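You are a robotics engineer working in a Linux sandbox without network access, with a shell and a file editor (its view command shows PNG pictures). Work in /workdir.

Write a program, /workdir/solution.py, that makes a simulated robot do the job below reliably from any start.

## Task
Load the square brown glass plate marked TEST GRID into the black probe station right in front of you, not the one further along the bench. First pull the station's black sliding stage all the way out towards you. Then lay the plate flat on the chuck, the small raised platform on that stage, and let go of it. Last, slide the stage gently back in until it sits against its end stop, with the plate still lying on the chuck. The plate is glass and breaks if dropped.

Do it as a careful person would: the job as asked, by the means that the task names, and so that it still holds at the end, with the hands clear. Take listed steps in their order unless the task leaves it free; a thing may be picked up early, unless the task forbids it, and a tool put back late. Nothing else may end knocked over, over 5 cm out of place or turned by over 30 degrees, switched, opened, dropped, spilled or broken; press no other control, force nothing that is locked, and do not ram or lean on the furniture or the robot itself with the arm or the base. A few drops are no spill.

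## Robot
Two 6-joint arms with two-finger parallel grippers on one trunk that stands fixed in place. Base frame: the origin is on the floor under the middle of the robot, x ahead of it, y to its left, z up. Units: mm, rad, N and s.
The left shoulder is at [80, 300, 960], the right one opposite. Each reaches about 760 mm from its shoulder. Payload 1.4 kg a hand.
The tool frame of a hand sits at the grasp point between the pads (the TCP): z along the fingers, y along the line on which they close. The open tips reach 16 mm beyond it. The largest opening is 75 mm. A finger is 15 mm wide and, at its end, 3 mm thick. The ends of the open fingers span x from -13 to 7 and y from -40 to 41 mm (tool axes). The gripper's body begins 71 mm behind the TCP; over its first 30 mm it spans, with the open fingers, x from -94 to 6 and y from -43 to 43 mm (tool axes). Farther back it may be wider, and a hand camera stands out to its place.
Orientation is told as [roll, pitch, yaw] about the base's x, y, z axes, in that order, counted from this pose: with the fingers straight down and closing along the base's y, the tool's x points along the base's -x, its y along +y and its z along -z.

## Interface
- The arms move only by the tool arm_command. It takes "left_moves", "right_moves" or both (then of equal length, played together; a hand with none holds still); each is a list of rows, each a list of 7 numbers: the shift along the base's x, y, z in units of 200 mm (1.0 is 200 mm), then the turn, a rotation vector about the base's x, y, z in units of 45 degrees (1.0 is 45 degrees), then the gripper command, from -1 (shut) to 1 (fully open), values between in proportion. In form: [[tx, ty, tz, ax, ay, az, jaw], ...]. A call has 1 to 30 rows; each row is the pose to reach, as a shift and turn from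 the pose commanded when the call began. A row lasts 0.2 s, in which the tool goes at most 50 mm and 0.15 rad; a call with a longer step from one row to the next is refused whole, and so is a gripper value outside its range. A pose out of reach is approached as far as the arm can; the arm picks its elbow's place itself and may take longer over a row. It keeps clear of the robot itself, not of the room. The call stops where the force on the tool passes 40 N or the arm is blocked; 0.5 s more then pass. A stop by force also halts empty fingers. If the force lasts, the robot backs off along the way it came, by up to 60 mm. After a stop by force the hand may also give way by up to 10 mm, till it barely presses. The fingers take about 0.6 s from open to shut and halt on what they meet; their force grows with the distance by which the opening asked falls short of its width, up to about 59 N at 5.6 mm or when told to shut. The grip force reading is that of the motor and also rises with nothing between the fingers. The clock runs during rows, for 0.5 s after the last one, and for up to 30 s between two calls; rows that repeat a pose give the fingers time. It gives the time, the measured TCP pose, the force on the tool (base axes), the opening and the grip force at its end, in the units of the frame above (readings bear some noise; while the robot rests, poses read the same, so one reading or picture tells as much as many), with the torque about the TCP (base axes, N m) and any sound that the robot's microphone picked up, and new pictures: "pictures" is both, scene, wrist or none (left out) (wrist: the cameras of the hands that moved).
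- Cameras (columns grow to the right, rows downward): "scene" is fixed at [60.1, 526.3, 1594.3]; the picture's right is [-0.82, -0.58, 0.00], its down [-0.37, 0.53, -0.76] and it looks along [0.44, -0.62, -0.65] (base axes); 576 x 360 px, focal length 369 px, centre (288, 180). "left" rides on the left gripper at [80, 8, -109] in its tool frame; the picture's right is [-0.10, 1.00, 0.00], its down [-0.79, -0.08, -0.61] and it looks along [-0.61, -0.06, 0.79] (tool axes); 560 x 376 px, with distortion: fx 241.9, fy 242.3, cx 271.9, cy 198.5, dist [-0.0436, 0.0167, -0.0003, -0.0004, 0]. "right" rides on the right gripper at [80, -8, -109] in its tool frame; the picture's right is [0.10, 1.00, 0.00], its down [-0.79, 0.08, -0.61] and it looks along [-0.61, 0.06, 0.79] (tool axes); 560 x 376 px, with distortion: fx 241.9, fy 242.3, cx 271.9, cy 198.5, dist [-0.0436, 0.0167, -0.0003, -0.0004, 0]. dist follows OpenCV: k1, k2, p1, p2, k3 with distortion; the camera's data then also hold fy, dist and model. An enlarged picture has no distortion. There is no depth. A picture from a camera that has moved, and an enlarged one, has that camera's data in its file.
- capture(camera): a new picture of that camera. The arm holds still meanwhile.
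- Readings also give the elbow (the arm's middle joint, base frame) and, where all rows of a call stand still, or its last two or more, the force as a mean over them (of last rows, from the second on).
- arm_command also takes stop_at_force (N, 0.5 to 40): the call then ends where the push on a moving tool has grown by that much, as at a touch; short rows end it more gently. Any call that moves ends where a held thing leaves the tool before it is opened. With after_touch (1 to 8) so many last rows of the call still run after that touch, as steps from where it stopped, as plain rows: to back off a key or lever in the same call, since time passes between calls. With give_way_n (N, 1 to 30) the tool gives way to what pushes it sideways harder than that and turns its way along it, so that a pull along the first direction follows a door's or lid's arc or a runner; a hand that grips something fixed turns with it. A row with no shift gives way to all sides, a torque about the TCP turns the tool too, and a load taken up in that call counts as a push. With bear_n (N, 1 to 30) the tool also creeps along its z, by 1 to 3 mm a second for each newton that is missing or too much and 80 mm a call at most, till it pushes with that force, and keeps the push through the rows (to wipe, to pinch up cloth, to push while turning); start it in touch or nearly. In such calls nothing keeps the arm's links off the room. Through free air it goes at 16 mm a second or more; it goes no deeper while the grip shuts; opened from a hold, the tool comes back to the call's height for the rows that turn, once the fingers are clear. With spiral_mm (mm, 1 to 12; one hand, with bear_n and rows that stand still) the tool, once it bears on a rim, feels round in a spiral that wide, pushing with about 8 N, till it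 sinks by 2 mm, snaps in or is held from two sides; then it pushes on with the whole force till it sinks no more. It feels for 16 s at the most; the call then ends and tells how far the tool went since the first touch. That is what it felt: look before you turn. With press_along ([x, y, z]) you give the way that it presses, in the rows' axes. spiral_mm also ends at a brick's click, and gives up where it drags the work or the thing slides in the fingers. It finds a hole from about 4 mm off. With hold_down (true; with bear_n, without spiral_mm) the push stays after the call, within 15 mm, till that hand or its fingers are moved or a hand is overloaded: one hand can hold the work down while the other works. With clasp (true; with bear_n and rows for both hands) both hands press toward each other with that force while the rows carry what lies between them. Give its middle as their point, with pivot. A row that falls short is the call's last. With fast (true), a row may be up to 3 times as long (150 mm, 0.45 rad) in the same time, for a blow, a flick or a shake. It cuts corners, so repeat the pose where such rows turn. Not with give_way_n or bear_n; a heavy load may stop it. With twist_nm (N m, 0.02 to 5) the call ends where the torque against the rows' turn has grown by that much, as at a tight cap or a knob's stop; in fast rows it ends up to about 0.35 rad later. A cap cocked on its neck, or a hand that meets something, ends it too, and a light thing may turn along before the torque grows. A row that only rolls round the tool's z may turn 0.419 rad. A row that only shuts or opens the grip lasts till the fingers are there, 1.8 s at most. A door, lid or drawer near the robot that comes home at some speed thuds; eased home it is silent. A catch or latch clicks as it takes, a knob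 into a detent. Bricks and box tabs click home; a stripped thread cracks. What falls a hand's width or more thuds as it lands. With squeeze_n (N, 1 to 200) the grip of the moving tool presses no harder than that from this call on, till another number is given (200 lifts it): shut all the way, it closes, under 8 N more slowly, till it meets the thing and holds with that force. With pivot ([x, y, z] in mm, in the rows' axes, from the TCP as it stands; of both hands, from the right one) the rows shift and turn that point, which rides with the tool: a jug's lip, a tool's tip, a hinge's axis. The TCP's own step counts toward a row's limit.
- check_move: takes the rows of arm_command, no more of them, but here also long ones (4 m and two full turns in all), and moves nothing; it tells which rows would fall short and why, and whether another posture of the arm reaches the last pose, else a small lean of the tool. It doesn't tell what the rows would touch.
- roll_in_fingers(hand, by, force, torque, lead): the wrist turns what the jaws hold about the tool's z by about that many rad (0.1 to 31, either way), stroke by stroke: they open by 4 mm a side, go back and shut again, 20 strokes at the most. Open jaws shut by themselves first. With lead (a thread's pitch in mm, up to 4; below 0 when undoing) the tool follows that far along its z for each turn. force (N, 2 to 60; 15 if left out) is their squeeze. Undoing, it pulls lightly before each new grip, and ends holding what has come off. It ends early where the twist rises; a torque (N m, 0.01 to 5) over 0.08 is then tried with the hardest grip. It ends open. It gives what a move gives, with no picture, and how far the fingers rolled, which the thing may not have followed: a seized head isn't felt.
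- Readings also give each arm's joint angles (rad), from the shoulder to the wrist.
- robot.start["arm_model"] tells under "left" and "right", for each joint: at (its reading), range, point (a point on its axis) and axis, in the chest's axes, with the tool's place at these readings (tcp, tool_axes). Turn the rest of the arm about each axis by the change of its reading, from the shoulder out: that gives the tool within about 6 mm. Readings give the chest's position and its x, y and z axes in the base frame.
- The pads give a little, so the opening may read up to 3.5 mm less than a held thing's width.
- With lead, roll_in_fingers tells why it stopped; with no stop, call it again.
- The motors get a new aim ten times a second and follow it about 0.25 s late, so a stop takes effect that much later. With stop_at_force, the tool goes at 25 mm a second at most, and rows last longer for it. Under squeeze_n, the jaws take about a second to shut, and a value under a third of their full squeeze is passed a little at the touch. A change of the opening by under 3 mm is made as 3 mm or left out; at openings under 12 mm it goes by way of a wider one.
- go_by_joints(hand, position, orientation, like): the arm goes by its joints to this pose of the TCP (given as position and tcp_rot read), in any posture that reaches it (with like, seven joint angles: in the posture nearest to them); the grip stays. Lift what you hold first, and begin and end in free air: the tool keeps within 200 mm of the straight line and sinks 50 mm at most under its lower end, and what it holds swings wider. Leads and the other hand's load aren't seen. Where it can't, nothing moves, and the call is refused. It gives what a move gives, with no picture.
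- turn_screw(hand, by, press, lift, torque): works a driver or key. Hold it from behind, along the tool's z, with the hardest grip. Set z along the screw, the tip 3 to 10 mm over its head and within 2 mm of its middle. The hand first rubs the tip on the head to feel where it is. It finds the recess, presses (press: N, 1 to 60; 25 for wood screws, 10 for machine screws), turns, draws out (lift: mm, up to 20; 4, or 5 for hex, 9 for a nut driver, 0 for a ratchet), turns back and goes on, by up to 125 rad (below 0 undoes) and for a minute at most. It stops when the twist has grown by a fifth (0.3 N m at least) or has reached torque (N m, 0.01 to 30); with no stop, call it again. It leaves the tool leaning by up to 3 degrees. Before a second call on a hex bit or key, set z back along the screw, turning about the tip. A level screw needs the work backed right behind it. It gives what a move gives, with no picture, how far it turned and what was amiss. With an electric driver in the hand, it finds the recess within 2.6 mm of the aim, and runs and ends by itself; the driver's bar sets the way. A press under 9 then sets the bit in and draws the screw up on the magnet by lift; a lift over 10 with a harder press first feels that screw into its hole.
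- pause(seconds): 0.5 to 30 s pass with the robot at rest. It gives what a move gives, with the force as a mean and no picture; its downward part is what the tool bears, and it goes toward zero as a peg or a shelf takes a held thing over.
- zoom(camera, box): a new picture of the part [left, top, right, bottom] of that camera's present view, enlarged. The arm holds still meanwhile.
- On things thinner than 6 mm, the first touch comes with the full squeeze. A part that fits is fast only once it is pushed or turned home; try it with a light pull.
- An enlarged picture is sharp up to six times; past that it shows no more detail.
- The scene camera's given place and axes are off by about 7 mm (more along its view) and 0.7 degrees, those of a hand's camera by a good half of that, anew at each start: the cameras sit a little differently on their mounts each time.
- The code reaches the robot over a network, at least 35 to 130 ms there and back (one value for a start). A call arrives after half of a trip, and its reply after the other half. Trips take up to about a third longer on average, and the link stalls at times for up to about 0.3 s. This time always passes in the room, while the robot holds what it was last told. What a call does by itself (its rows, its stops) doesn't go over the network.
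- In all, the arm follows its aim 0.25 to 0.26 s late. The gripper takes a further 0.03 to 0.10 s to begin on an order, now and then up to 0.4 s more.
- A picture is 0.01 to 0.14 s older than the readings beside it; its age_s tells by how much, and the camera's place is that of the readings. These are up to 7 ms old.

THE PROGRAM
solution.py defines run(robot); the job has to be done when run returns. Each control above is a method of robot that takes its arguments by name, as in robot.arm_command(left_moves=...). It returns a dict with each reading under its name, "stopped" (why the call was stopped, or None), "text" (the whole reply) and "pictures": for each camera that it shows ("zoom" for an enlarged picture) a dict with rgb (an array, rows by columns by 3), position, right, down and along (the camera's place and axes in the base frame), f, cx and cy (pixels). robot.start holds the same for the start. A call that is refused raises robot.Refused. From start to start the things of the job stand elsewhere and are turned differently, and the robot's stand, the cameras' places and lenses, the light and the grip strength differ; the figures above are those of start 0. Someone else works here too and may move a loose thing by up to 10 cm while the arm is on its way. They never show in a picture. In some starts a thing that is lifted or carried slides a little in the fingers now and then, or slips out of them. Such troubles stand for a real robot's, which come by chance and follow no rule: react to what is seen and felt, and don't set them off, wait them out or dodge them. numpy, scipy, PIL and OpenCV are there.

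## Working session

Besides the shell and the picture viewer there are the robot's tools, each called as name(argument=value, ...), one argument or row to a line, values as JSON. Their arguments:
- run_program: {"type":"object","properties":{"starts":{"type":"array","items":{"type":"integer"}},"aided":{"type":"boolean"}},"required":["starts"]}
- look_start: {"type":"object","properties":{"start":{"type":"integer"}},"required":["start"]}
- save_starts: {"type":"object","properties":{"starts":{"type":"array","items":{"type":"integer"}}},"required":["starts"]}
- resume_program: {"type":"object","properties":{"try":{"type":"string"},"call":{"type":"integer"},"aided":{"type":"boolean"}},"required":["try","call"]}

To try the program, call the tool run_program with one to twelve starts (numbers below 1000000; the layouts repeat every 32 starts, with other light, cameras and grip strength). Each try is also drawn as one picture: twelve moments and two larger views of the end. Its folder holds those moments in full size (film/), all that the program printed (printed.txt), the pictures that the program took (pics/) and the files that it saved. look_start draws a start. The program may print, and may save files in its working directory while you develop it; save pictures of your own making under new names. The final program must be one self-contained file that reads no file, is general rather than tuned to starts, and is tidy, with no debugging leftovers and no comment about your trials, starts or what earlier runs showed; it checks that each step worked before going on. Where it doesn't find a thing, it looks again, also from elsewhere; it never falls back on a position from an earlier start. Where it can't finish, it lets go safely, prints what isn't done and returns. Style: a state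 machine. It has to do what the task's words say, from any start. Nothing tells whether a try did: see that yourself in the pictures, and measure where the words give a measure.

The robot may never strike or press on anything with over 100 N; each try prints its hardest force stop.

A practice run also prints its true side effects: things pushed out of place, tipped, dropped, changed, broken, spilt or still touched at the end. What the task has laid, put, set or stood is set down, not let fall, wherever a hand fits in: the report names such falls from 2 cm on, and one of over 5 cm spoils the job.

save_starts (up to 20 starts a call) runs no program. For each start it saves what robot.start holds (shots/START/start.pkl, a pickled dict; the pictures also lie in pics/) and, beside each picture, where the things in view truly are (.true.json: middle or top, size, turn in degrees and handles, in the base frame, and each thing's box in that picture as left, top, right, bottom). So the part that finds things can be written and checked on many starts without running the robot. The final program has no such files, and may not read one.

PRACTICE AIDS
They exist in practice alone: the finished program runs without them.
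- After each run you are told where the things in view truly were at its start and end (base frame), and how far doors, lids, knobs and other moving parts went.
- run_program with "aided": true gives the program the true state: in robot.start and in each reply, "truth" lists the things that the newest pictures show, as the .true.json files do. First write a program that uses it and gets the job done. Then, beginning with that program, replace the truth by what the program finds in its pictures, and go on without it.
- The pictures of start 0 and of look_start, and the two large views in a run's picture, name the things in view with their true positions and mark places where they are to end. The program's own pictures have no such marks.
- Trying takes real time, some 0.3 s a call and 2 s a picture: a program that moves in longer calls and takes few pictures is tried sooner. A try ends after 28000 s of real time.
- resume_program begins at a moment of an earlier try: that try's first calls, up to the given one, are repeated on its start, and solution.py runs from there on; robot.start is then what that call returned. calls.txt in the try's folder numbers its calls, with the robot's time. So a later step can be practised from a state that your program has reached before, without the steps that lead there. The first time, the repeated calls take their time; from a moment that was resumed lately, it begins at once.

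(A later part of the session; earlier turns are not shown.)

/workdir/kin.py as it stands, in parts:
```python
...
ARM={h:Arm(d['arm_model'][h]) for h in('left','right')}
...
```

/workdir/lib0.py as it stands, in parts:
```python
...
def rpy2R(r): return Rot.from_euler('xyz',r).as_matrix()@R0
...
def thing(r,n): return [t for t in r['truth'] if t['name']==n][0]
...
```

View /workdir/v/a.png

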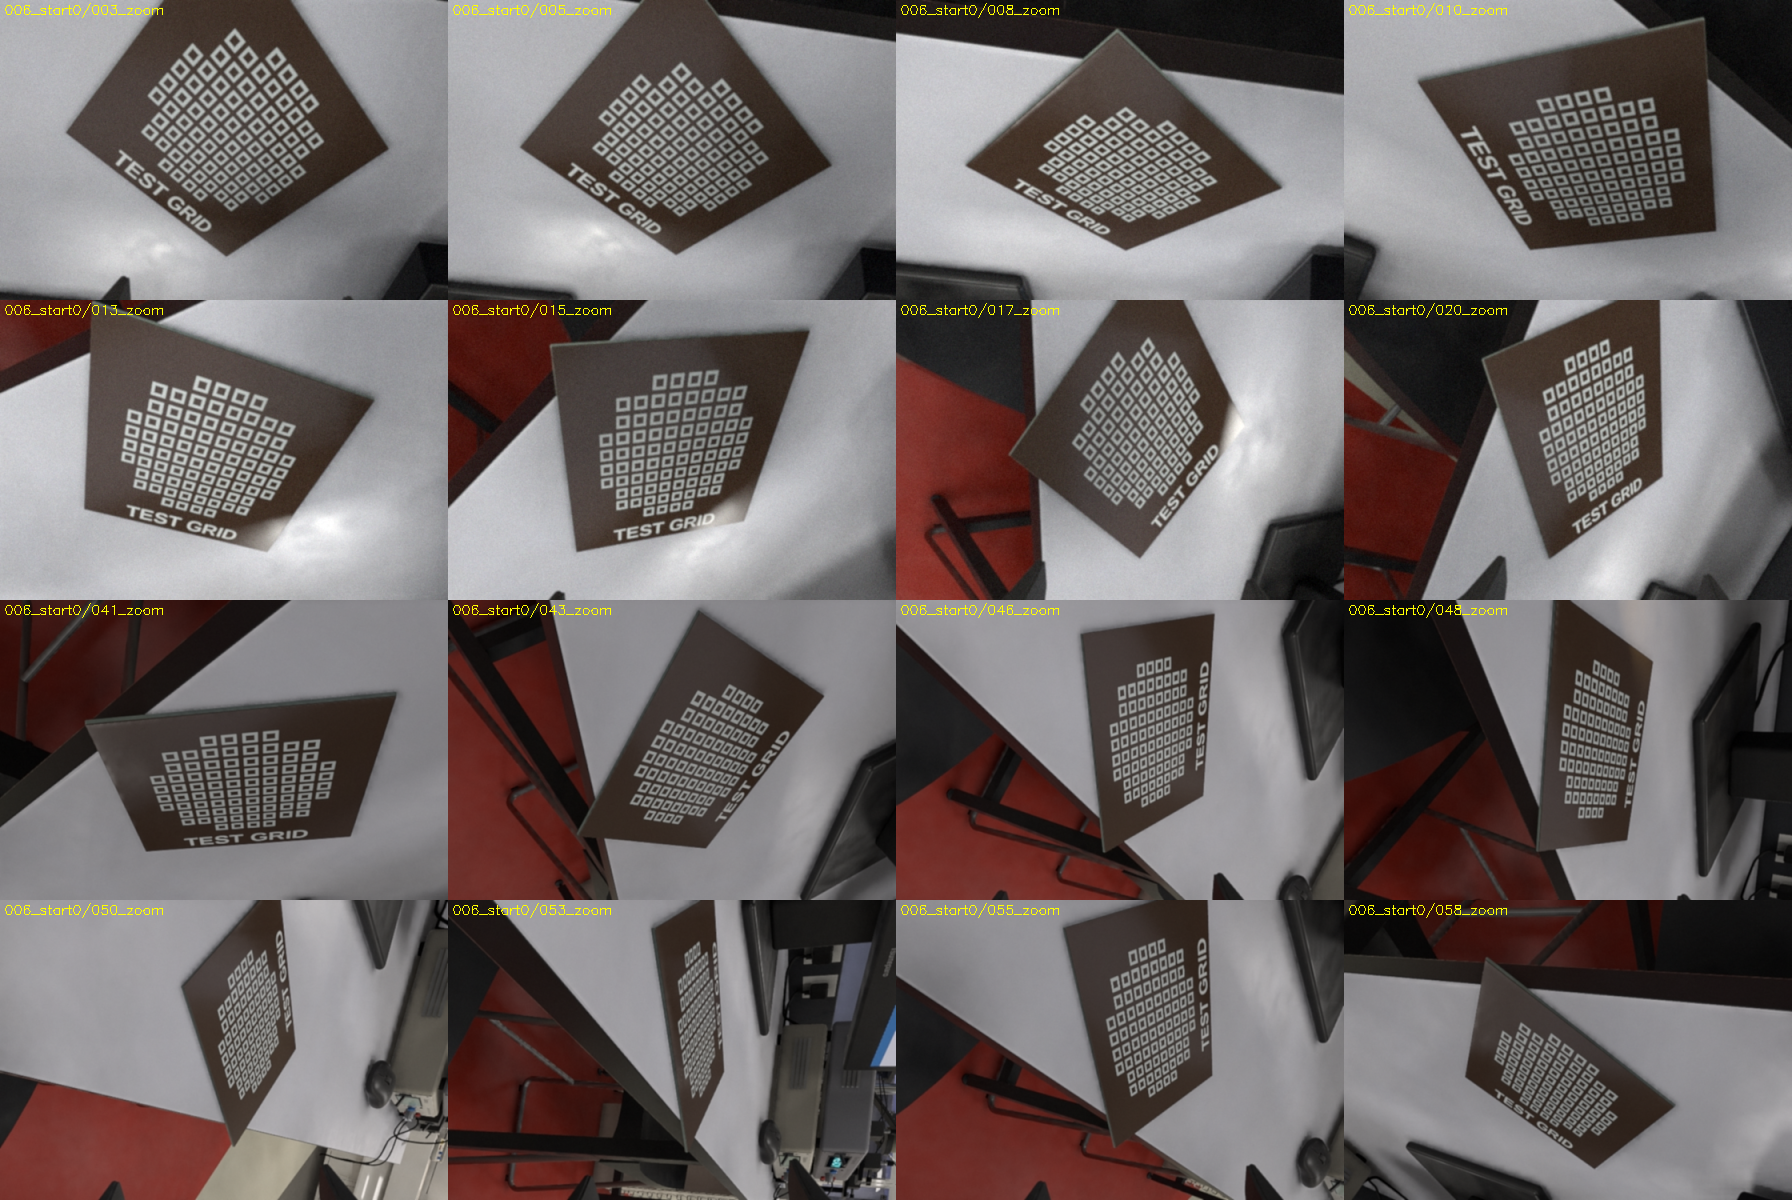

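```bash
cd /workdir; cat > t4.py <<'EOF'
import cv2,numpy as np
from scipy.ndimage import map_coordinates
im=cv2.imread('runs/006_start0/pics/010_zoom.png'); g=cv2.cvtColor(im,cv2.COLOR_BGR2GRAY).astype(float)
c=np.array([[74,80],[359,18],[373,231],[188,249]])/0.8
for it in range(2):
  Ls=[]
  for i in range(4):
    a,b=c[i],c[(i+1)%4]; d=(b-a)/np.linalg.norm(b-a); n=np.array([d[1],-d[0]]); pts=[]
    for t in np.linspace(.12,.8,40):
        s=np.arange(-5,5.01,.25); P=a+(b-a)*t+s[:,None]*n; v=map_coordinates(g,P[:,::-1].T,order=1); gr=np.gradient(cv2.GaussianBlur(v[:,None],(1,0),sigmaX=0,sigmaY=2).ravel() if 0 else v)
        w=np.maximum(gr-gr.max()*.4,0); pts.append((P*w[:,None]).sum(0)/w.sum())
    vx,vy,x,y=cv2.fitLine(np.float32(pts),cv2.DIST_HUBER,0,.01,.01).ravel(); Ls.append(np.cross([x,y,1],[x+vx,y+vy,1]))
  c=np.array([(lambda p:p[:2]/p[2])(np.cross(Ls[i-1],Ls[i])) for i in range(4)])
print(c)
S=6
dst=np.float32([[0,127],[0,0],[127,0],[127,127]])*S+30-.5
H=cv2.getPerspectiveTransform(np.float32(c),dst); w=cv2.warpPerspective(im,H,(127*S+60,127*S+60),flags=cv2.INTER_CUBIC); cv2.imwrite('v/a.png',w)
gw=cv2.cvtColor(w,cv2.COLOR_BGR2GRAY); m=(gw>110).astype(np.uint8)
n,l,st,ce=cv2.connectedComponentsWithStats(m)
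o=[]
for s,e in zip(st[1:],ce[1:]):
    if 200<s[4]<5000: o.append([*((e+.5-30)/S-63.5),s[2]/S,s[3]/S,s[4]/S/S])
o=np.array(o); np.set_printoptions(precision=2,suppress=True); 
q=o[o[:,1]<48]; print(len(q),q[:,:2].mean(0),q[:,2:].mean(0)); print(np.sort(q[:,0])[::4],np.sort(q[:,1])[::4]); print(o[o[:,1]>=48])
EOF
python3 t4.py
```

```text
[[ 89.1907393   98.90090088]
 [448.13463013  22.35196502]
 [465.20765618 288.46494154]
 [231.90865171 311.89215724]]
80 [ 1.01 -3.53] [ 6.78  6.83 28.97]
[-40.1  -30.98 -30.84 -21.93 -21.83 -12.87 -12.79 -12.64  -3.63  -3.51
   5.56   5.65   5.71  14.6   14.65  23.76  23.89  32.83  32.97  41.99] [-45.09 -35.88 -35.76 -26.58 -26.48 -17.38 -17.23 -17.11  -8.15  -8.06
   0.94   1.01   1.06  10.22  10.29  19.33  19.44  28.54  28.63  37.85]
[[-13.56  54.52   8.5   10.83  55.22]
 [  8.63  54.68   9.83  10.83  59.39]
 [-31.93  53.01   8.83  10.33  37.31]
 [-23.57  54.42   8.5   10.5   57.75]
 [ -4.77  53.09   8.67  10.33  36.94]
 [ 18.92  54.13   8.83  10.33  61.97]
 [ 26.28  54.5    2.67  10.33  24.58]
 [ 32.86  54.63   9.17  10.33  61.36]]
```

View /workdir/v/a.png

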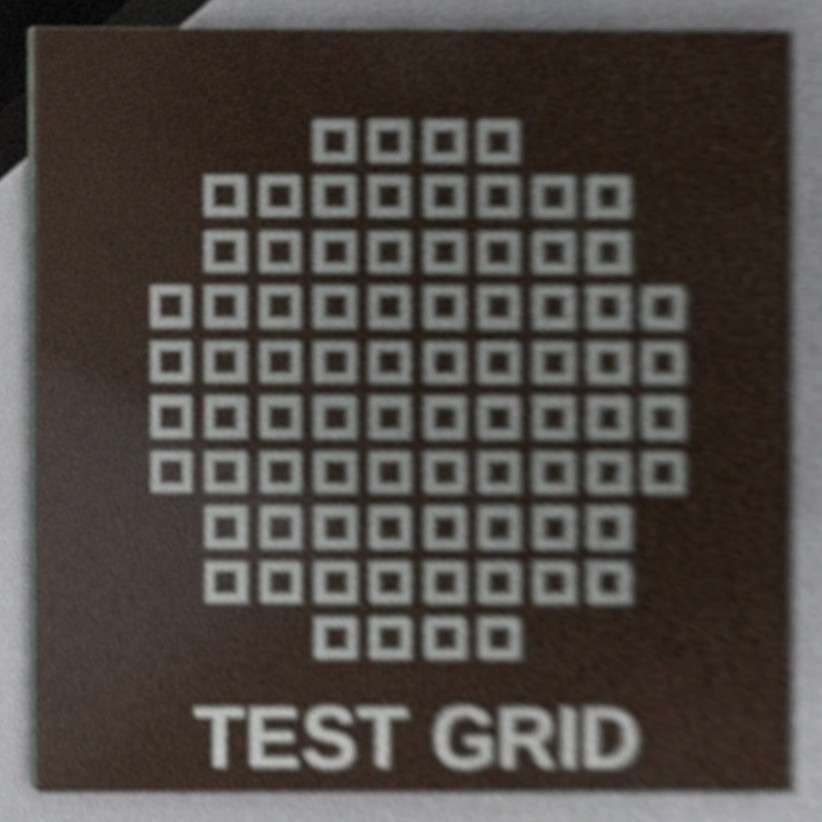

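```bash
cd /workdir; cat > vis.py <<'EOF'
import numpy as np, cv2
from scipy.spatial.transform import Rotation as Rot
from scipy.spatial import cKDTree
from scipy.optimize import least_squares
PITCH=9.16
GRID_OFF=np.array([0.,3.5])
CELLS={(i,j) for i in range(10) for j in range(10) if np.hypot(i-4.5,j-4.5)<5}
def unit(v): v=np.asarray(v,float); return v/np.linalg.norm(v)
def ortho(M):
    u,_,vt=np.linalg.svd(M); return u@vt
class View:
    def __init__(s,pic):
        s.rgb=pic['rgb']; s.p=np.array(pic['position'],float); s.R=ortho(np.array([pic['right'],pic['down'],pic['along']],float).T)
        s.f=np.array([pic['f'],pic.get('fy',pic['f'])]); s.c=np.array([pic['cx'],pic['cy']])-s.HALF; s.k=np.array(pic['dist'][:2]) if 'dist' in pic else np.zeros(2)
        s.gray=s.rgb.astype(np.float32).mean(2)
    HALF=0.5
    def pix(s,c):
        x=c[...,:2]/np.maximum(c[...,2:],1e-3); r2=np.minimum((x*x).sum(-1,keepdims=True),4)
        return x*(1+s.k[0]*r2+s.k[1]*r2*r2)*s.f+s.c
    def project(s,P): return s.pix((np.asarray(P,float)-s.p)@s.R)
    def normal(s,u):
        d=(np.asarray(u,float)-s.c)/s.f; x=d.copy()
        for _ in range(8):
            r2=(x*x).sum(-1,keepdims=True); x=d/(1+s.k[0]*r2+s.k[1]*r2*r2)
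        return x
    def rays(s,u):
        x=s.normal(u); return np.concatenate([x,np.ones_like(x[...,:1])],-1)@s.R.T
    def on_level(s,u,z):
        d=s.rays(u); return s.p+d*((z-s.p[2])/d[...,2:])
    def sample(s,P,img=None):
        u=s.project(P).astype(np.float32); img=s.gray if img is None else img
        return cv2.remap(img,u[...,0],u[...,1],cv2.INTER_LINEAR,borderMode=cv2.BORDER_CONSTANT,borderValue=np.nan)
def level_grid(c,half,res):
    a=np.arange(-half,half,res); X,Y=np.meshgrid(c[0]+a,c[1]+a); return np.dstack([X,Y,np.full_like(X,c[2])])
def cell_centres(top,res):
    ok=np.isfinite(top); g=cv2.GaussianBlur(np.where(ok,top,0).astype(np.float32),(0,0),0.45/res)
    ring=None
    for a in np.arange(12)*np.pi/6:
        M=np.float32([[1,0,2.8/res*np.cos(a)],[0,1,2.8/res*np.sin(a)]]); sh=cv2.warpAffine(g,M,g.shape[::-1])
        ring=sh if ring is None else np.minimum(ring,sh)
    score=(ring-g)/(ring+15)*ok
    peak=(score==cv2.dilate(score,np.ones((int(4/res)|1,)*2,np.uint8)))&(score>0.06)
    ij=np.argwhere(peak); ij=ij[np.argsort(-score[peak])[:400]]
    return ij[:,::-1].astype(float)
def lattice(pts,pitch):
    if len(pts)<12: return None
    tree=cKDTree(pts); best={}; done=set()
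    dense=np.argsort([-len(n) for n in tree.query_ball_point(pts,2.6*pitch)])
    for seed in dense[:25]:
        if seed in done: continue
        d,n=tree.query(pts[seed],5); v=pts[n[1:]]-pts[seed]
        if not 0.6*pitch<d[1]<1.4*pitch: continue
        a=v[0]; cr=a[0]*v[:,1]-a[1]*v[:,0]; b=v[np.argmax(cr/d[1:]**2)]
        if cr.max()<0.5*pitch**2: continue
        H=np.array([[a[0],b[0],pts[seed][0]],[a[1],b[1],pts[seed][1]],[0,0,1]]); found={}
        for reach in (1,2,3,5,7,9):
            ij=np.mgrid[-reach:reach+1,-reach:reach+1].reshape(2,-1).T.astype(float)
            d,n=tree.query(cv2.perspectiveTransform(ij[None],H)[0]); ok=d<0.2*pitch
            if ok.sum()<6: break
            found=dict(zip(map(tuple,ij[ok].astype(int)),n[ok]))
            if reach<3: H=np.vstack([np.linalg.lstsq(np.c_[ij[ok],np.ones(ok.sum())],pts[n[ok]],rcond=None)[0].T[:2],[0,0,1]])
            else:
                H=cv2.findHomography(ij[ok],pts[n[ok]])[0]
                if H is None: break
        if len(found)>30: done|=set(found.values())
        if len(found)>len(best): best=found
    return best if len(best)>=30 else None
def refine(view,R,t,xy):
    """centre of each cell's hole in the picture"""
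    a=np.arange(-4.5,4.51,.5); X,Y=np.meshgrid(a,a); 
    from scipy.special import erf
    def box(x,h,s=.75): return .5*(erf((x+h)/s/2**.5)-erf((x-h)/s/2**.5))
    def T(dx,dy): return (box(X-dx,3.5)*box(Y-dy,3.5)-box(X-dx,1.6)*box(Y-dy,1.6)).ravel()
    A=np.c_[T(0,0),(T(.05,0)-T(-.05,0))/.1,(T(0,.05)-T(0,-.05))/.1,np.ones(X.size)]; Ai=np.linalg.pinv(A)
    xy=xy.copy()
    for _ in range(3):
        P=xy[:,None,:]+np.c_[X.ravel(),Y.ravel()][None]; u=view.pix(P@R[:,:2].T+t).astype(np.float32)
        I=cv2.remap(view.gray,u[...,0],u[...,1],cv2.INTER_LINEAR); k=I@Ai.T
        xy+=np.clip(k[:,1:3]/np.maximum(k[:,:1],3),-1,1)
    fit=k[:,0]*A[:,0].std()/np.maximum(I.std(1),1e-3)
    return view.pix(xy@R[:,:2].T+t),fit
def pnp(view,xy,u,R=None,t=None):
    P=np.c_[xy,np.zeros(len(xy))]; x=view.normal(u)
    if R is None:
        _,r,t=cv2.solvePnP(P,x,np.eye(3),None,flags=cv2.SOLVEPNP_IPPE); r=r.ravel(); t=t.ravel()
    else: r=Rot.from_matrix(R).as_rotvec()
    f=lambda q:(view.pix(P@Rot.from_rotvec(q[:3]).as_matrix().T+q[3:])-u).ravel()
    o=least_squares(f,np.r_[r,t],loss='soft_l1',f_scale=.3,x_scale=[.01]*3+[1]*3)
    return Rot.from_rotvec(o.x[:3]).as_matrix(),o.x[3:],np.sqrt(np.median(o.fun**2))
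def plate_pose(view,guess,half=130):
    res=0.4; G=level_grid(guess,half,res); top=view.sample(G)
    pts=cell_centres(top,res); lat=lattice(pts,PITCH/res)
    if lat is None: return None
    ij=np.array(list(lat)); votes=sorted(((sum((i-a,j-b) in CELLS for i,j in ij),a,b) for a in range(-9,1) for b in range(-9,1)),reverse=True)
    n,a,b=votes[0]
    if n<30 or n-votes[1][0]<2: return None
    keep=np.array([(i-a,j-b) in CELLS for i,j in ij]); px=pts[list(lat.values())][keep].astype(int)
    xy=(ij[keep]-[a+4.5,b+4.5])*PITCH; u=view.project(G[px[:,1],px[:,0]])
    R,t,e=pnp(view,xy,u)
    allxy=(np.array(sorted(CELLS))-4.5)*PITCH
    for _ in range(2):
        u,fit=refine(view,R,t,allxy); good=fit>0.7
        if good.sum()<25: return None
        R,t,e=pnp(view,allxy[good],u[good],R,t)
    X,Y=np.meshgrid(np.arange(-36,36,.7),np.arange(-62,-54,1.)); sc=[]
    for k in range(4):
        Rk=R@Rot.from_euler('z',90*k,degrees=True).as_matrix()
        u=view.pix(np.dstack([X,Y])@Rk[:,:2].T+t).astype(np.float32); I=cv2.remap(view.gray,u[...,0],u[...,1],cv2.INTER_LINEAR,borderMode=cv2.BORDER_REPLICATE)
        sc.append((np.abs(I-cv2.blur(I,(9,1))).mean(),k,Rk))
    sc.sort(key=lambda s:-s[0]); R=sc[0][2]
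    return R,t-R[:,:2]@GRID_OFF,e,int(good.sum()),sc[0][0]/sc[1][0]
EOF
cat > t5.py <<'EOF'
from vis import *; from lib0 import *; import sys,time
D=[]
for run in sys.argv[1:]:
    L=pickle.load(open(f'runs/{run}/log.pkl','rb')); t=thing(L[1],'photomask'); T=np.array(t['centre'])+[0,0,1]
    Rp=Rot.from_euler('z',t['yaw'],degrees=True).as_matrix()
    for i,l in enumerate(L):
        if l['tag']!='zoom': continue
        v=View(l['pictures']['zoom']); t0=time.time(); o=plate_pose(v,T)
        if o is None: print(run,i,'none'); continue
        R,tt,e,n,s=o; Rc=Rp@R.T; pc=T-Rc@tt; m=L[i-1]; h=l['side']
        dR=Rc@v.R.T; tcp=np.array(m[h+'_position']); tcp_true=pc+dR@(tcp-v.p); Rt=rpy2R(m[h+'_tcp_rot'])
        print(run[-3:],h[0],'n',n,'e %.2f txt %.1f'%(e,s),'rot',np.degrees(Rot.from_matrix(dR).as_rotvec()),'tool',Rt.T@np.degrees(Rot.from_matrix(dR).as_rotvec()),'dcam',(pc-v.p).round(1),'dtcp',(tcp_true-tcp).round(1),'%.2fs'%(time.time()-t0))
        D.append(dict(run=run,h=h,q=m[h+'_joint angles'],Rc=Rc,pc=pc,Rv=v.R,pv=v.p,tcp=tcp,Rt=Rt,F=m[h+'_ft_force']))
pickle.dump(D,open('D.pkl','wb'))
EOF
python3 t5.py 006_start0 006_start12 006_start13
```

```text
006_start0 2 none
006_start0 4 none
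006_start0 6 none
006_start0 8 none
006_start0 10 none
006_start0 12 none
006_start0 14 none
006_start0 16 none
006_start0 18 none
006_start0 20 none
006_start0 22 none
006_start0 24 none
006_start0 26 none
006_start0 28 none
006_start0 33 none
006_start0 35 none
006_start0 37 none
006_start0 39 none
006_start0 41 none
006_start0 43 none
006_start0 45 none
006_start0 47 none
006_start0 49 none
006_start0 51 none
006_start12 2 none
006_start12 4 none
006_start12 6 none
006_start12 8 none
006_start12 10 none
006_start12 12 none
006_start12 14 none
006_start12 16 none
006_start12 18 none
006_start12 20 none
006_start12 22 none
006_start12 24 none
006_start12 26 none
006_start12 28 none
006_start12 33 none
006_start12 35 none
006_start12 37 none
006_start12 39 none
006_start12 41 none
006_start12 43 none
006_start12 45 none
006_start12 47 none
006_start12 49 none
006_start12 51 none
006_start13 2 none
006_start13 4 none
006_start13 6 none
006_start13 8 none
006_start13 10 none
006_start13 12 none
006_start13 14 none
006_start13 16 none
006_start13 18 none
006_start13 20 none
006_start13 22 none
006_start13 24 none
006_start13 26 none
006_start13 28 none
006_start13 33 none
006_start13 35 none
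006_start13 37 none
006_start13 39 none
006_start13 41 none
006_start13 43 none
006_start13 45 none
006_start13 47 none
006_start13 49 none
006_start13 51 none
```

```bash
cd /workdir; cat > t6.py <<'EOF'
from vis import *; from lib0 import *
L=pickle.load(open(f'runs/006_start0/log.pkl','rb')); T=np.array([523,-277,902.])
v=View(L[8]['pictures']['zoom']); G=level_grid(T,130,.4); top=v.sample(G); print(top.shape,np.nanmax(top))
pts=cell_centres(top,.4); print(len(pts)); lat=lattice(pts,PITCH/.4); print(lat and len(lat))
im=cv2.cvtColor(np.nan_to_num(top).astype(np.uint8),cv2.COLOR_GRAY2BGR)
for p in pts: cv2.circle(im,tuple(int(x) for x in p),2,(0,0,255),-1)
cv2.imwrite('v/a.png',im)
EOF
python3 t6.py
```

```text
(650, 650) 196.83333
251
None
```

View /workdir/v/a.png

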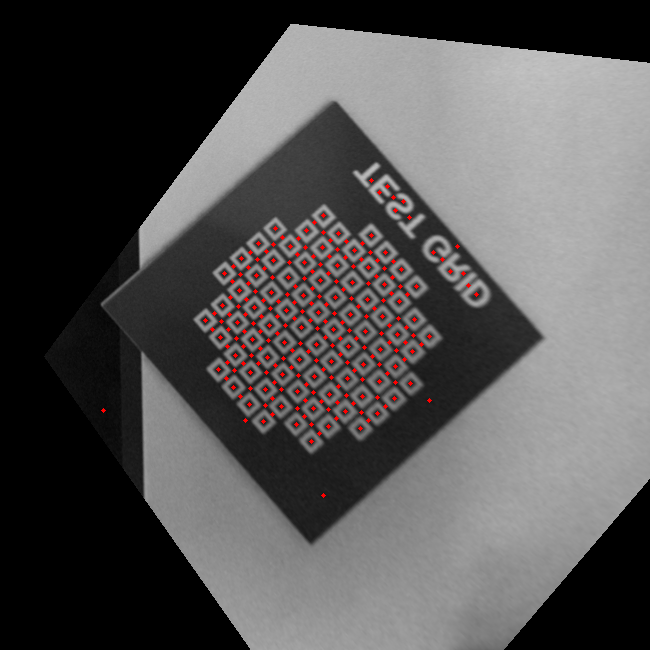

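```bash
cd /workdir; python3 - <<'EOF'
s=open('vis.py').read()
s=s.replace("np.arange(12)*np.pi/6","np.arange(20)*np.pi/10").replace("np.ones((int(4/res)|1,)*2,np.uint8)","cv2.getStructuringElement(cv2.MORPH_ELLIPSE,(int(12.5/res)|1,)*2)")
open('vis.py','w').write(s)
EOF
python3 t5.py 006_start0 006_start12 006_start13
```

```text
rt0 r n 80 e 0.06 txt 16.6 rot [-0.6   0.34  1.01] tool [ 0.2   0.35 -1.15] dcam [ 0.7 -2.   3.7] dtcp [ 0.1 -0.8  3. ] 0.13s
rt0 r n 80 e 0.06 txt 19.4 rot [-0.75  0.44  0.9 ] tool [ 0.2   0.45 -1.15] dcam [-0.3 -2.3  4. ] dtcp [-0.9 -1.1  2.9] 0.10s
rt0 r n 80 e 0.05 txt 21.0 rot [-0.94  0.43  0.7 ] tool [ 0.18  0.43 -1.16] dcam [-2.1 -2.6  3.5] dtcp [-2.3 -1.4  2.4] 0.10s
rt0 r n 80 e 0.06 txt 20.9 rot [-0.87  0.08  0.97] tool [ 0.02  0.5  -1.2 ] dcam [ 0.4 -0.2  4.1] dtcp [-0.9  0.9  2.9] 0.11s
rt0 r n 80 e 0.05 txt 18.9 rot [-0.67  0.67  0.91] tool [ 0.23  0.26 -1.26] dcam [-1.8 -2.5  3.6] dtcp [-1.5 -1.2  2.9] 0.10s
rt0 r n 80 e 0.06 txt 18.0 rot [-0.75  0.54  1.12] tool [ 0.37  0.39 -1.35] dcam [-2.5 -2.8  2.4] dtcp [-2.1 -1.3  1.9] 0.10s
rt0 r n 80 e 0.05 txt 17.7 rot [-0.54  0.42  1.26] tool [ 0.42  0.27 -1.34] dcam [-4.6 -2.3  0.4] dtcp [-3.5 -1.6  0.6] 0.10s
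rt0 r n 80 e 0.05 txt 16.9 rot [-0.55  0.21  1.1 ] tool [ 0.44  0.51 -1.04] dcam [-1.6 -3.6  0.7] dtcp [-1.3 -2.2  0.5] 0.10s
rt0 r n 80 e 0.05 txt 15.9 rot [-0.65  0.37  0.79] tool [ 0.38  0.18 -1.  ] dcam [-4.7 -4.5 -0.6] dtcp [-4.  -4.  -0.3] 0.10s
rt0 r n 80 e 0.06 txt 22.6 rot [-0.9   0.3   0.72] tool [ 0.02  0.44 -1.11] dcam [-0.9  0.1  4.1] dtcp [-2.   0.5  2.6] 0.10s
rt0 r n 80 e 0.05 txt 21.3 rot [-0.98  0.16  0.75] tool [-0.16  0.38 -1.17] dcam [-1.8  2.6  3. ] dtcp [-3.1  1.7  1.5] 0.10s
rt0 r n 80 e 0.05 txt 18.5 rot [-1.15  0.45  0.69] tool [ 0.17  0.38 -1.35] dcam [-0.5  2.7  3. ] dtcp [-1.6  2.2  1.5] 0.10s
rt0 r n 80 e 0.05 txt 17.2 rot [-1.22  0.01  0.75] tool [ 0.    0.09 -1.43] dcam [-3.1  3.   1.9] dtcp [-4.1  2.6  0.2] 0.10s
rt0 r n 80 e 0.06 txt 20.6 rot [-0.87  0.44  1.15] tool [ 0.16  0.44 -1.43] dcam [-0.6 -0.7  4.1] dtcp [-1.2  0.9  3. ] 0.10s
rt0 l n 80 e 0.04 txt 37.4 rot [-0.82  2.29 -1.19] tool [ 2.26  1.22 -0.85] dcam [ 0.6  6.7 -1.3] dtcp [-1.8  4.5 -3.8] 0.10s
rt0 l n 80 e 0.05 txt 33.9 rot [-0.52  2.71 -1.1 ] tool [ 2.71 -0.79 -0.94] dcam [-0.4  3.9 -4.8] dtcp [-4.8  3.1 -4.8] 0.10s
rt0 l n 80 e 0.06 txt 30.7 rot [-0.04  2.83 -0.75] tool [ 2.14 -1.79 -0.89] dcam [ 3.5  3.2 -7.6] dtcp [-1.9  3.1 -7.8] 0.10s
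006_start0 39 none
rt0 l n 80 e 0.03 txt 38.2 rot [ 0.03  2.18 -1.24] tool [ 1.13 -2.02 -0.97] dcam [ 0.1  3.  -6.1] dtcp [-4.8  3.7 -5.2] 0.10s
rt0 l n 72 e 0.06 txt 23.2 rot [ 0.49  1.54 -1.79] tool [ 1.43 -1.93 -0.28] dcam [ 3.8  0.6 -5.7] dtcp [-1.3  0.5 -7.2] 0.10s
rt0 l n 80 e 0.04 txt 32.4 rot [-0.02  2.53 -1.2 ] tool [ 1.77 -2.07 -0.66] dcam [ 1.4  1.7 -6.6] dtcp [-4.3  1.8 -6.4] 0.10s
rt0 l n 80 e 0.04 txt 42.5 rot [-1.01  1.94 -1.1 ] tool [ 1.25  1.91 -0.89] dcam [-1.4  7.6  0.6] dtcp [-3.5  4.9 -2.3] 0.09s
rt0 l n 80 e 0.04 txt 36.0 rot [-1.11  1.77 -0.98] tool [ 1.09  1.71 -1.11] dcam [-0.8  9.3  1.1] dtcp [-2.9  6.8 -1.1] 0.10s
rt0 l n 80 e 0.05 txt 37.5 rot [-0.87  2.31 -1.22] tool [ 2.3   1.23 -0.89] dcam [-0.1  6.4 -1.4] dtcp [-2.5  4.1 -3.9] 0.10s
t12 r n 80 e 0.07 txt 38.8 rot [-2.16 -0.85  6.23] tool [-0.15 -0.8  -6.59] dcam [ 4.5 -6.  -8.1] dtcp [ 4.2  3.4 -6.9] 0.10s
t12 r n 80 e 0.06 txt 52.1 rot [-3.23 -0.72  5.74] tool [-0.03 -0.71 -6.59] dcam [ 5.8 -5.4 -5.8] dtcp [ 5.3  3.9 -4.9] 0.10s
t12 r n 80 e 0.05 txt 42.9 rot [-4.61 -0.79  4.74] tool [-0.05 -0.75 -6.62] dcam [ 6.5 -5.2 -2.5] dtcp [ 5.7  4.1 -1.7] 0.10s
t12 r n 80 e 0.06 txt 41.3 rot [-3.45 -2.69  5.48] tool [ 0.39 -0.65 -6.97] dcam [ 9.1 -0.2 -4.6] dtcp [ 4.1  7.2 -4.1] 0.10s
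t12 r n 80 e 0.05 txt 39.6 rot [-3.14  1.12  5.47] tool [-0.44 -0.52 -6.37] dcam [ 1.3 -7.5 -4.9] dtcp [ 5.4  1.3 -4.4] 0.10s
t12 r n 80 e 0.05 txt 43.3 rot [-3.86 -0.67  5.58] tool [-0.46 -0.53 -6.78] dcam [ 0.2 -5.7 -8.1] dtcp [ 5.5  2.  -3.6] 0.10s
t12 r n 80 e 0.06 txt 38.1 rot [-3.86 -0.7   5.67] tool [-0.72  0.01 -6.86] dcam [ -4.7  -1.2 -10. ] dtcp [ 4.2  0.5 -3.8] 0.10s
t12 r n 80 e 0.05 txt 29.0 rot [-4.25 -3.07  4.8 ] tool [-0.56 -0.28 -7.08] dcam [ -0.   -1.6 -11.6] dtcp [ 5.9  3.  -3.4] 0.10s
t12 r n 80 e 0.05 txt 34.1 rot [-5.14 -0.81  4.21] tool [-0.76 -0.09 -6.65] dcam [-1.5 -2.2 -9.3] dtcp [ 5.2 -0.9 -0.9] 0.10s
t12 r n 80 e 0.05 txt 39.9 rot [-3.66 -0.73  5.37] tool [ 0.4  -0.57 -6.5 ] dcam [ 9.4 -0.1 -1.4] dtcp [ 4.1  5.6 -4.3] 0.10s
t12 r n 80 e 0.06 txt 54.8 rot [-3.66 -0.68  5.42] tool [ 0.65 -0.05 -6.55] dcam [ 8.7  7.5 -0.7] dtcp [ 2.3  6.3 -5.2] 0.10s
t12 r n 80 e 0.05 txt 35.2 rot [-3.9   1.72  4.65] tool [ 0.43 -0.27 -6.28] dcam [ 9.4  1.8 -0.5] dtcp [ 4.   4.  -5.8] 0.09s
t12 r n 80 e 0.05 txt 35.2 rot [-5.38 -0.73  4.05] tool [ 0.78 -0.21 -6.72] dcam [8.1 8.7 4.2] dtcp [ 3.5  7.7 -2.2] 0.10s
t12 r n 80 e 0.07 txt 52.4 rot [-3.36 -0.76  5.94] tool [-0.09 -0.79 -6.82] dcam [ 5.5 -4.5 -5.5] dtcp [ 4.9  5.2 -4.6] 0.10s
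t12 l n 80 e 0.05 txt 39.8 rot [ 2.09 -0.51 -0.86] tool [-0.56  0.96  2.03] dcam [ 4.4  3.3 -4.2] dtcp [ 3.1  2.2 -6.8] 0.10s
t12 l n 80 e 0.04 txt 30.5 rot [ 1.9  -0.53 -1.08] tool [0.4  1.07 1.93] dcam [ 2.7 -2.3 -1.6] dtcp [ 0.6 -1.8 -5.4] 0.10s
t12 l n 80 e 0.04 txt 31.9 rot [ 2.27 -0.54 -0.87] tool [0.96 0.8  2.15] dcam [ 2.2 -4.9 -2.1] dtcp [ 1.1 -2.2 -6.5] 0.10s
t12 l n 80 e 0.04 txt 27.3 rot [ 2.77 -0.52 -0.79] tool [0.41 0.7  2.81] dcam [ 3.2 -4.6 -2. ] dtcp [ 2.2 -2.8 -6.7] 0.10s
t12 l n 80 e 0.04 txt 33.1 rot [ 1.84 -0.96 -0.62] tool [1.07 0.45 1.84] dcam [-1.  -3.2 -0.4] dtcp [-1.4 -1.2 -4.7] 0.10s
006_start12 43 none
t12 l n 80 e 0.04 txt 29.7 rot [ 2.19 -0.75 -1.04] tool [0.97 0.56 2.27] dcam [ 0.2 -6.1 -1.1] dtcp [-1.  -3.5 -5.5] 0.10s
t12 l n 80 e 0.05 txt 35.5 rot [ 1.92 -0.54 -1.05] tool [-1.04  0.44  1.95] dcam [ 0.2  3.9 -8.4] dtcp [-0.5  2.7 -9. ] 0.10s
t12 l n 80 e 0.05 txt 37.0 rot [ 1.63 -0.67 -0.86] tool [-1.02  0.29  1.64] dcam [ 0.1  4.2 -8.5] dtcp [-0.4  3.4 -8.8] 0.10s
t12 l n 80 e 0.05 txt 37.3 rot [ 2.06 -0.48 -0.89] tool [-0.62  0.88  2.03] dcam [ 3.8  3.8 -5.2] dtcp [ 2.5  2.5 -7.4] 0.10s
t13 r n 80 e 0.06 txt 21.1 rot [-0.14  2.29 -1.93] tool [0.79 2.27 1.79] dcam [ 0.1  4.5 -1. ] dtcp [-2.8  0.6 -5.5] 0.09s
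t13 r n 80 e 0.06 txt 17.2 rot [ 0.32  1.56 -1.85] tool [0.59 1.56 1.78] dcam [-0.   3.5  0.3] dtcp [-1.5 -0.1 -3. ] 0.10s
t13 r n 80 e 0.05 txt 35.7 rot [ 0.8   1.58 -1.64] tool [0.51 1.58 1.75] dcam [-1.   2.7 -1.6] dtcp [-1.6 -0.7 -5.2] 0.09s
t13 r n 80 e 0.04 txt 37.0 rot [ 0.6   2.57 -1.65] tool [-0.6   1.95  2.36] dcam [-3.5  4.7  0.4] dtcp [-3.8  2.1 -3.6] 0.10s
t13 r n 79 e 0.08 txt 25.9 rot [-0.32  0.48 -1.67] tool [1.34 0.25 1.12] dcam [ 3.2  3.  -1.7] dtcp [ 1.1 -0.6 -2.3] 0.09s
t13 r n 80 e 0.06 txt 33.2 rot [ 0.58  1.71 -1.75] tool [1.51 0.86 1.82] dcam [5.1 3.1 0.9] dtcp [ 1.7  0.3 -3. ] 0.09s
t13 r n 73 e 0.09 txt 26.3 rot [ 0.73  2.02 -1.84] tool [ 1.96 -0.43  2.  ] dcam [ 9.2 -1.7  0.5] dtcp [ 3.5 -2.7 -2.8] 0.10s
t13 r n 80 e 0.04 txt 36.6 rot [ 1.68  2.89 -1.58] tool [1.59 0.92 3.21] dcam [9.4 1.9 4.4] dtcp [ 4.8  1.1 -1.8] 0.10s
t13 r n 80 e 0.05 txt 16.9 rot [ 1.52  1.81 -1.72] tool [ 1.73 -0.33  2.33] dcam [ 8.3 -3.3  0.6] dtcp [ 3.7 -4.1 -4.3] 0.10s
t13 r n 80 e 0.04 txt 42.9 rot [ 0.25  1.52 -1.79] tool [-0.53  1.66  1.61] dcam [-4.4  0.9 -2. ] dtcp [-4.4 -2.1 -4.5] 0.10s
t13 r n 80 e 0.04 txt 39.0 rot [-0.1   1.55 -1.85] tool [-1.59  1.14  1.43] dcam [-4.8 -4.1 -4. ] dtcp [-5.1 -6.1 -5.7] 0.09s
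t13 r n 80 e 0.05 txt 33.1 rot [-0.36  0.01 -1.26] tool [0.15 1.11 0.67] dcam [-3.6 -1.  -2.7] dtcp [-3.  -3.7 -2.9] 0.09s
t13 r n 80 e 0.04 txt 28.1 rot [ 0.37  1.25 -1.13] tool [-1.28  0.71  0.91] dcam [-2.7 -4.1 -7.6] dtcp [-2.8 -5.3 -9. ] 0.10s
t13 r n 80 e 0.06 txt 17.8 rot [ 0.24  1.52 -1.61] tool [0.55 1.52 1.53] dcam [-0.5  5.1  0.3] dtcp [-1.9  2.  -2.9] 0.10s
t13 l n 80 e 0.04 txt 18.2 rot [ 5.74 -2.3  -1.13] tool [-2.88  1.86  5.27] dcam [ 7.5  4.6 -3.3] dtcp [ 6.1  3.7 -8.6] 0.10s
t13 l n 80 e 0.04 txt 14.3 rot [ 5.29 -2.52 -1.85] tool [-0.03  3.42  5.1 ] dcam [ 4.3 -6.   3.4] dtcp [ 2.3 -2.5 -7.1] 0.10s
t13 l n 80 e 0.04 txt 15.8 rot [ 5.91 -2.47 -1.35] tool [1.9  2.99 5.51] dcam [  2.1 -12.9   4.6] dtcp [ 3.2 -4.4 -6.1] 0.09s
t13 l n 80 e 0.03 txt 16.1 rot [ 6.85 -2.38 -0.68] tool [0.16 3.02 6.62] dcam [  1.8 -11.2   7.8] dtcp [ 3.3 -3.9 -2.2] 0.10s
006_start13 41 none
006_start13 43 none
t13 l n 80 e 0.04 txt 15.7 rot [ 5.78 -2.68 -1.48] tool [2.21 2.67 5.54] dcam [ -0.8 -15.    5. ] dtcp [ 0.3 -6.7 -6. ] 0.10s
t13 l n 80 e 0.05 txt 23.4 rot [ 5.4  -2.33 -1.45] tool [-3.52  0.24  4.92] dcam [  3.2   2.3 -13.9] dtcp [  2.6   1.8 -15. ] 0.09s
006_start13 49 none
t13 l n 80 e 0.04 txt 17.9 rot [ 5.67 -2.3  -1.26] tool [-2.74  1.9   5.28] dcam [ 7.4  3.9 -3.6] dtcp [ 5.8  2.8 -8.9] 0.09s
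```

```bash
cd /workdir; cat > t7.py <<'EOF'
from kin import *; import sys
np.set_printoptions(precision=2,suppress=True,linewidth=200)
D=pickle.load(open('D.pkl','rb'))
def axes(A,q):
    R=np.eye(3); t=np.zeros(3); P=[]; X=[]
    for i in A.idx:
        a=A.ax[i]/np.linalg.norm(A.ax[i]); P.append(R@A.pt[i]+t); X.append(R@a)
        Ri=Rot.from_rotvec(a*(q[i]-A.at[i])).as_matrix(); t=t+R@(A.pt[i]-Ri@A.pt[i]); R=R@Ri
    return np.array(P),np.array(X),R@A.tcp+t,R@A.R
def grav(P,X,tcp,Rt):
    cm=[P[1],(P[1]+P[2])/2,(P[2]+P[3])/2,P[4],P[5],tcp+Rt@[-40,0,-90]]; m=[.1,1.4,1.0,.4,.4,.7]
    return np.array([sum(X[i]@np.cross(cm[k]-P[i],[0,0,-9.81e-3*m[k]]) for k in range(i,6)) for i in range(6)])
for mode in(0,1,2):
 for run in sorted({d['run'] for d in D}):
  d0=[d for d in D if d['run']==run]
  for d in d0:
    P,X,tcp,Rt=axes(ARM[d['h']],d['q']); d['g']=grav(P,X,tcp,Rt); d['P']=P; d['X']=X
  def res(x):
    o=[]; pl=x[:4]
    for d in d0:
        k=4+(d['h']=='left')*24; dq=x[k:k+6]+(mode>0)*x[k+12:k+18]*d['g']+(mode>1)*x[k+18:k+24]*np.tanh(d['g']/.03); cam=x[k+6:k+12]
        Rc=d['Rv']@Rot.from_rotvec(np.radians(cam[:3])).as_matrix(); pc=d['pv']+d['Rt']@cam[3:]
        for i in range(5,-1,-1):
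            Ri=Rot.from_rotvec(d['X'][i]*np.radians(dq[i])).as_matrix(); Rc=Ri@Rc; pc=d['P'][i]+Ri@(pc-d['P'][i])
        Rz=Rot.from_euler('z',pl[3],degrees=True).as_matrix(); T=np.array([540,-270,900])
        o.append(np.r_[np.degrees(Rot.from_matrix(Rc@(Rz@d['Rc']).T).as_rotvec())/.1,(pc-(T+Rz@(d['pc']-T)+pl[:3]))/.5])
    pri=np.r_[[.4,.4,.3,.3],np.tile(np.r_[[3]*6,[.3]*3,[3]*3,[.3]*6,[.3]*6],2)]
    return np.r_[np.ravel(o),x/pri]
  r=least_squares(res,np.zeros(52)); e=r.fun[:-52].reshape(-1,6)*[.1,.1,.1,.5,.5,.5]
  print(mode,run,'rms',e.std(0),'max',abs(e).max(0),'pl',r.x[:4])
  for k in(4,28): print('    dq',r.x[k:k+6],'cam',r.x[k+6:k+12],'g',r.x[k+12:k+18],'b',r.x[k+18:k+24])
print(np.array([d['g'] for d in d0]))
EOF
python3 t7.py
```

```text
0 006_start0 rms [0.07 0.06 0.11 0.69 0.69 0.33] max [0.18 0.1  0.22 1.97 1.45 0.88] pl [ 0.65 -1.08  0.82 -0.25]
    dq [-0.03 -0.13  0.04  0.35  0.16 -1.02] cam [ 0.22 -0.07 -0.08 -3.17  0.64 -2.67] g [ 0.  0. -0. -0.  0.  0.] b [-0. -0.  0.  0. -0. -0.]
    dq [-0.89  0.04  0.44  0.49 -2.9   0.21] cam [-0.24 -0.27 -0.25 -0.76  0.67 -2.34] g [0. 0. 0. 0. 0. 0.] b [0. 0. 0. 0. 0. 0.]
0 006_start12 rms [0.1  0.08 0.11 0.78 0.93 0.8 ] max [0.28 0.2  0.19 1.92 2.38 2.12] pl [ 2.85 -0.38  0.17  0.1 ]
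    dq [ 0.39  0.01  0.04 -0.78  0.12 -6.3 ] cam [ 0.03  0.13 -0.11 -2.69  5.42  6.98] g [-0.  0. -0. -0.  0. -0.] b [-0.  0.  0. -0. -0. -0.]
    dq [ 0.    0.58 -0.14  0.63  0.36 -1.87] cam [ 0.02  0.01 -0.04 -2.15  1.5   2.98] g [0. 0. 0. 0. 0. 0.] b [0. 0. 0. 0. 0. 0.]
0 006_start13 rms [0.1  0.16 0.1  0.62 0.65 0.83] max [0.2  0.57 0.22 1.31 0.98 1.71] pl [-2.32  0.05 -0.25 -0.75]
    dq [ 0.07  0.52 -0.5   1.89  0.95  2.59] cam [-0.08  0.15  0.09 -0.16  2.52  1.54] g [ 0. -0. -0. -0.  0. -0.] b [-0. -0. -0. -0.  0.  0.]
    dq [ 0.85  0.69 -0.78  2.37  2.77 -4.99] cam [-0.11 -0.02 -0.   -2.43  1.88  7.2 ] g [0. 0. 0. 0. 0. 0.] b [0. 0. 0. 0. 0. 0.]
1 006_start0 rms [0.07 0.05 0.11 0.65 0.69 0.33] max [0.18 0.1  0.22 1.9  1.43 0.82] pl [ 0.76 -1.01  0.85 -0.23]
    dq [-0.03 -0.32 -1.37  0.41  0.15 -1.03] cam [ 0.21 -0.07 -0.08 -3.16  0.68 -2.27] g [ 0.    0.03  0.22  0.04 -0.03 -0.01] b [ 0. -0.  0.  0.  0. -0.]
    dq [-0.9   0.06  0.33  0.84 -2.88  0.21] cam [-0.24 -0.27 -0.25 -0.78  0.65 -2.35] g [-0.   -0.    0.02 -0.25  0.26  0.09] b [0. 0. 0. 0. 0. 0.]
1 006_start12 rms [0.1  0.09 0.1  0.72 0.89 0.6 ] max [0.26 0.25 0.19 1.86 2.17 1.19] pl [ 2.26 -0.3   0.39  0.15]
    dq [ 0.39 -0.08  2.73 -1.13  0.08 -6.35] cam [-0.02  0.12 -0.12 -2.91  5.4   6.72] g [-0.   -0.01 -0.43  0.32 -0.34 -0.1 ] b [ 0. -0. -0.  0. -0.  0.]
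    dq [ 0.11 -1.14 -1.42  0.18  0.52 -1.76] cam [ 0.   -0.01 -0.06 -2.22  1.54  3.93] g [-0.    0.13  0.24  0.39  0.28 -0.04] b [0. 0. 0. 0. 0. 0.]
1 006_start13 rms [0.08 0.16 0.1  0.59 0.65 0.83] max [0.17 0.58 0.24 1.31 0.99 1.82] pl [-2.32  0.04 -0.19 -0.74]
    dq [ 0.06  0.44 -0.9   1.95  0.92  2.58] cam [-0.12  0.15  0.08 -0.21  2.55  1.67] g [-0.    0.01  0.06 -0.   -0.39 -0.08] b [-0.  0.  0.  0. -0.  0.]
    dq [ 0.86  0.52 -1.27  2.35  2.78 -4.98] cam [-0.11 -0.02 -0.   -2.42  1.88  7.24] g [ 0.    0.02  0.07  0.03  0.01 -0.01] b [0. 0. 0. 0. 0. 0.]
2 006_start0 rms [0.07 0.05 0.1  0.63 0.67 0.33] max [0.19 0.13 0.22 1.81 1.4  0.76] pl [ 0.77 -1.    0.8  -0.24]
    dq [-0.02 -0.31 -1.33  0.4   0.16 -1.02] cam [ 0.21 -0.07 -0.08 -3.16  0.67 -2.26] g [-0.    0.03  0.22  0.04 -0.02 -0.01] b [ 0.   -0.   -0.01  0.   -0.   -0.  ]
    dq [-0.89  0.06  0.45  0.82 -2.87  0.18] cam [-0.21 -0.27 -0.25 -0.7   0.66 -2.14] g [ 0.   -0.01  0.   -0.23 -0.05  0.  ] b [-0.    0.    0.    0.01  0.1   0.15]
2 006_start12 rms [0.08 0.09 0.11 0.73 0.87 0.59] max [0.18 0.24 0.18 1.86 2.13 1.23] pl [ 2.26 -0.32  0.41  0.15]
    dq [ 0.38 -0.1   2.83 -1.18  0.08 -6.35] cam [-0.01  0.12 -0.12 -2.98  5.39  6.67] g [-0.   -0.01 -0.44  0.34 -0.27 -0.01] b [-0.   -0.    0.03 -0.01 -0.02 -0.14]
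    dq [ 0.11 -1.1  -1.35  0.14  0.52 -1.75] cam [ 0.01 -0.01 -0.06 -2.24  1.55  3.86] g [-0.    0.13  0.24  0.4   0.27 -0.  ] b [-0.   -0.01 -0.01  0.    0.01 -0.06]
2 006_start13 rms [0.08 0.16 0.09 0.58 0.65 0.84] max [0.13 0.59 0.2  1.32 0.99 1.85] pl [-2.32  0.05 -0.18 -0.74]
    dq [ 0.06  0.41 -0.83  1.88  0.92  2.58] cam [-0.11  0.15  0.08 -0.27  2.56  1.63] g [-0.    0.01  0.06  0.01 -0.32 -0.01] b [ 0.    0.   -0.01  0.02 -0.01 -0.13]
    dq [ 0.86  0.53 -1.25  2.34  2.77 -4.97] cam [-0.13 -0.01  0.   -2.45  1.89  7.23] g [ 0.    0.02  0.07  0.03  0.07 -0.  ] b [-0.    0.01 -0.01  0.02 -0.05 -0.01]
[[ 0.   10.86  5.05  0.72 -0.02 -0.  ]
 [ 0.    8.19  5.68  0.94 -0.03 -0.  ]
 [ 0.    5.08  6.19  1.26 -0.06 -0.  ]
 [ 0.    7.54  5.82  0.97  0.15 -0.  ]
 [ 0.    8.48  5.61  0.82 -0.23 -0.  ]
 [ 0.    6.75  5.98  1.07  0.02 -0.01]
 [ 0.    5.57  6.06  1.11  0.06 -0.02]
 [ 0.    6.8   5.87  0.95  0.34 -0.02]
 [ 0.    2.87  6.35  1.43  0.06 -0.02]
 [ 0.    6.9   5.95  1.03 -0.11  0.01]
 [ 0.    5.89  5.97  1.02 -0.16  0.02]
 [ 0.    8.26  5.59  0.66 -0.42  0.02]
 [ 0.    3.07  6.09  1.36 -0.22  0.02]
 [ 0.    8.2   5.71  0.94 -0.04 -0.  ]
 [ 0.   11.63  6.12  1.42 -0.05 -0.  ]
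 [ 0.   12.05  5.69  1.34 -0.01  0.01]
 [ 0.   10.7   6.33  1.38 -0.11  0.02]
 [ 0.   11.82  6.23  1.3  -0.29  0.02]
 [ 0.   10.98  6.38  1.43 -0.07  0.02]
 [ 0.   11.61  6.19  1.4   0.07 -0.01]
 [ 0.   11.62  6.11  1.43 -0.05 -0.  ]]
```

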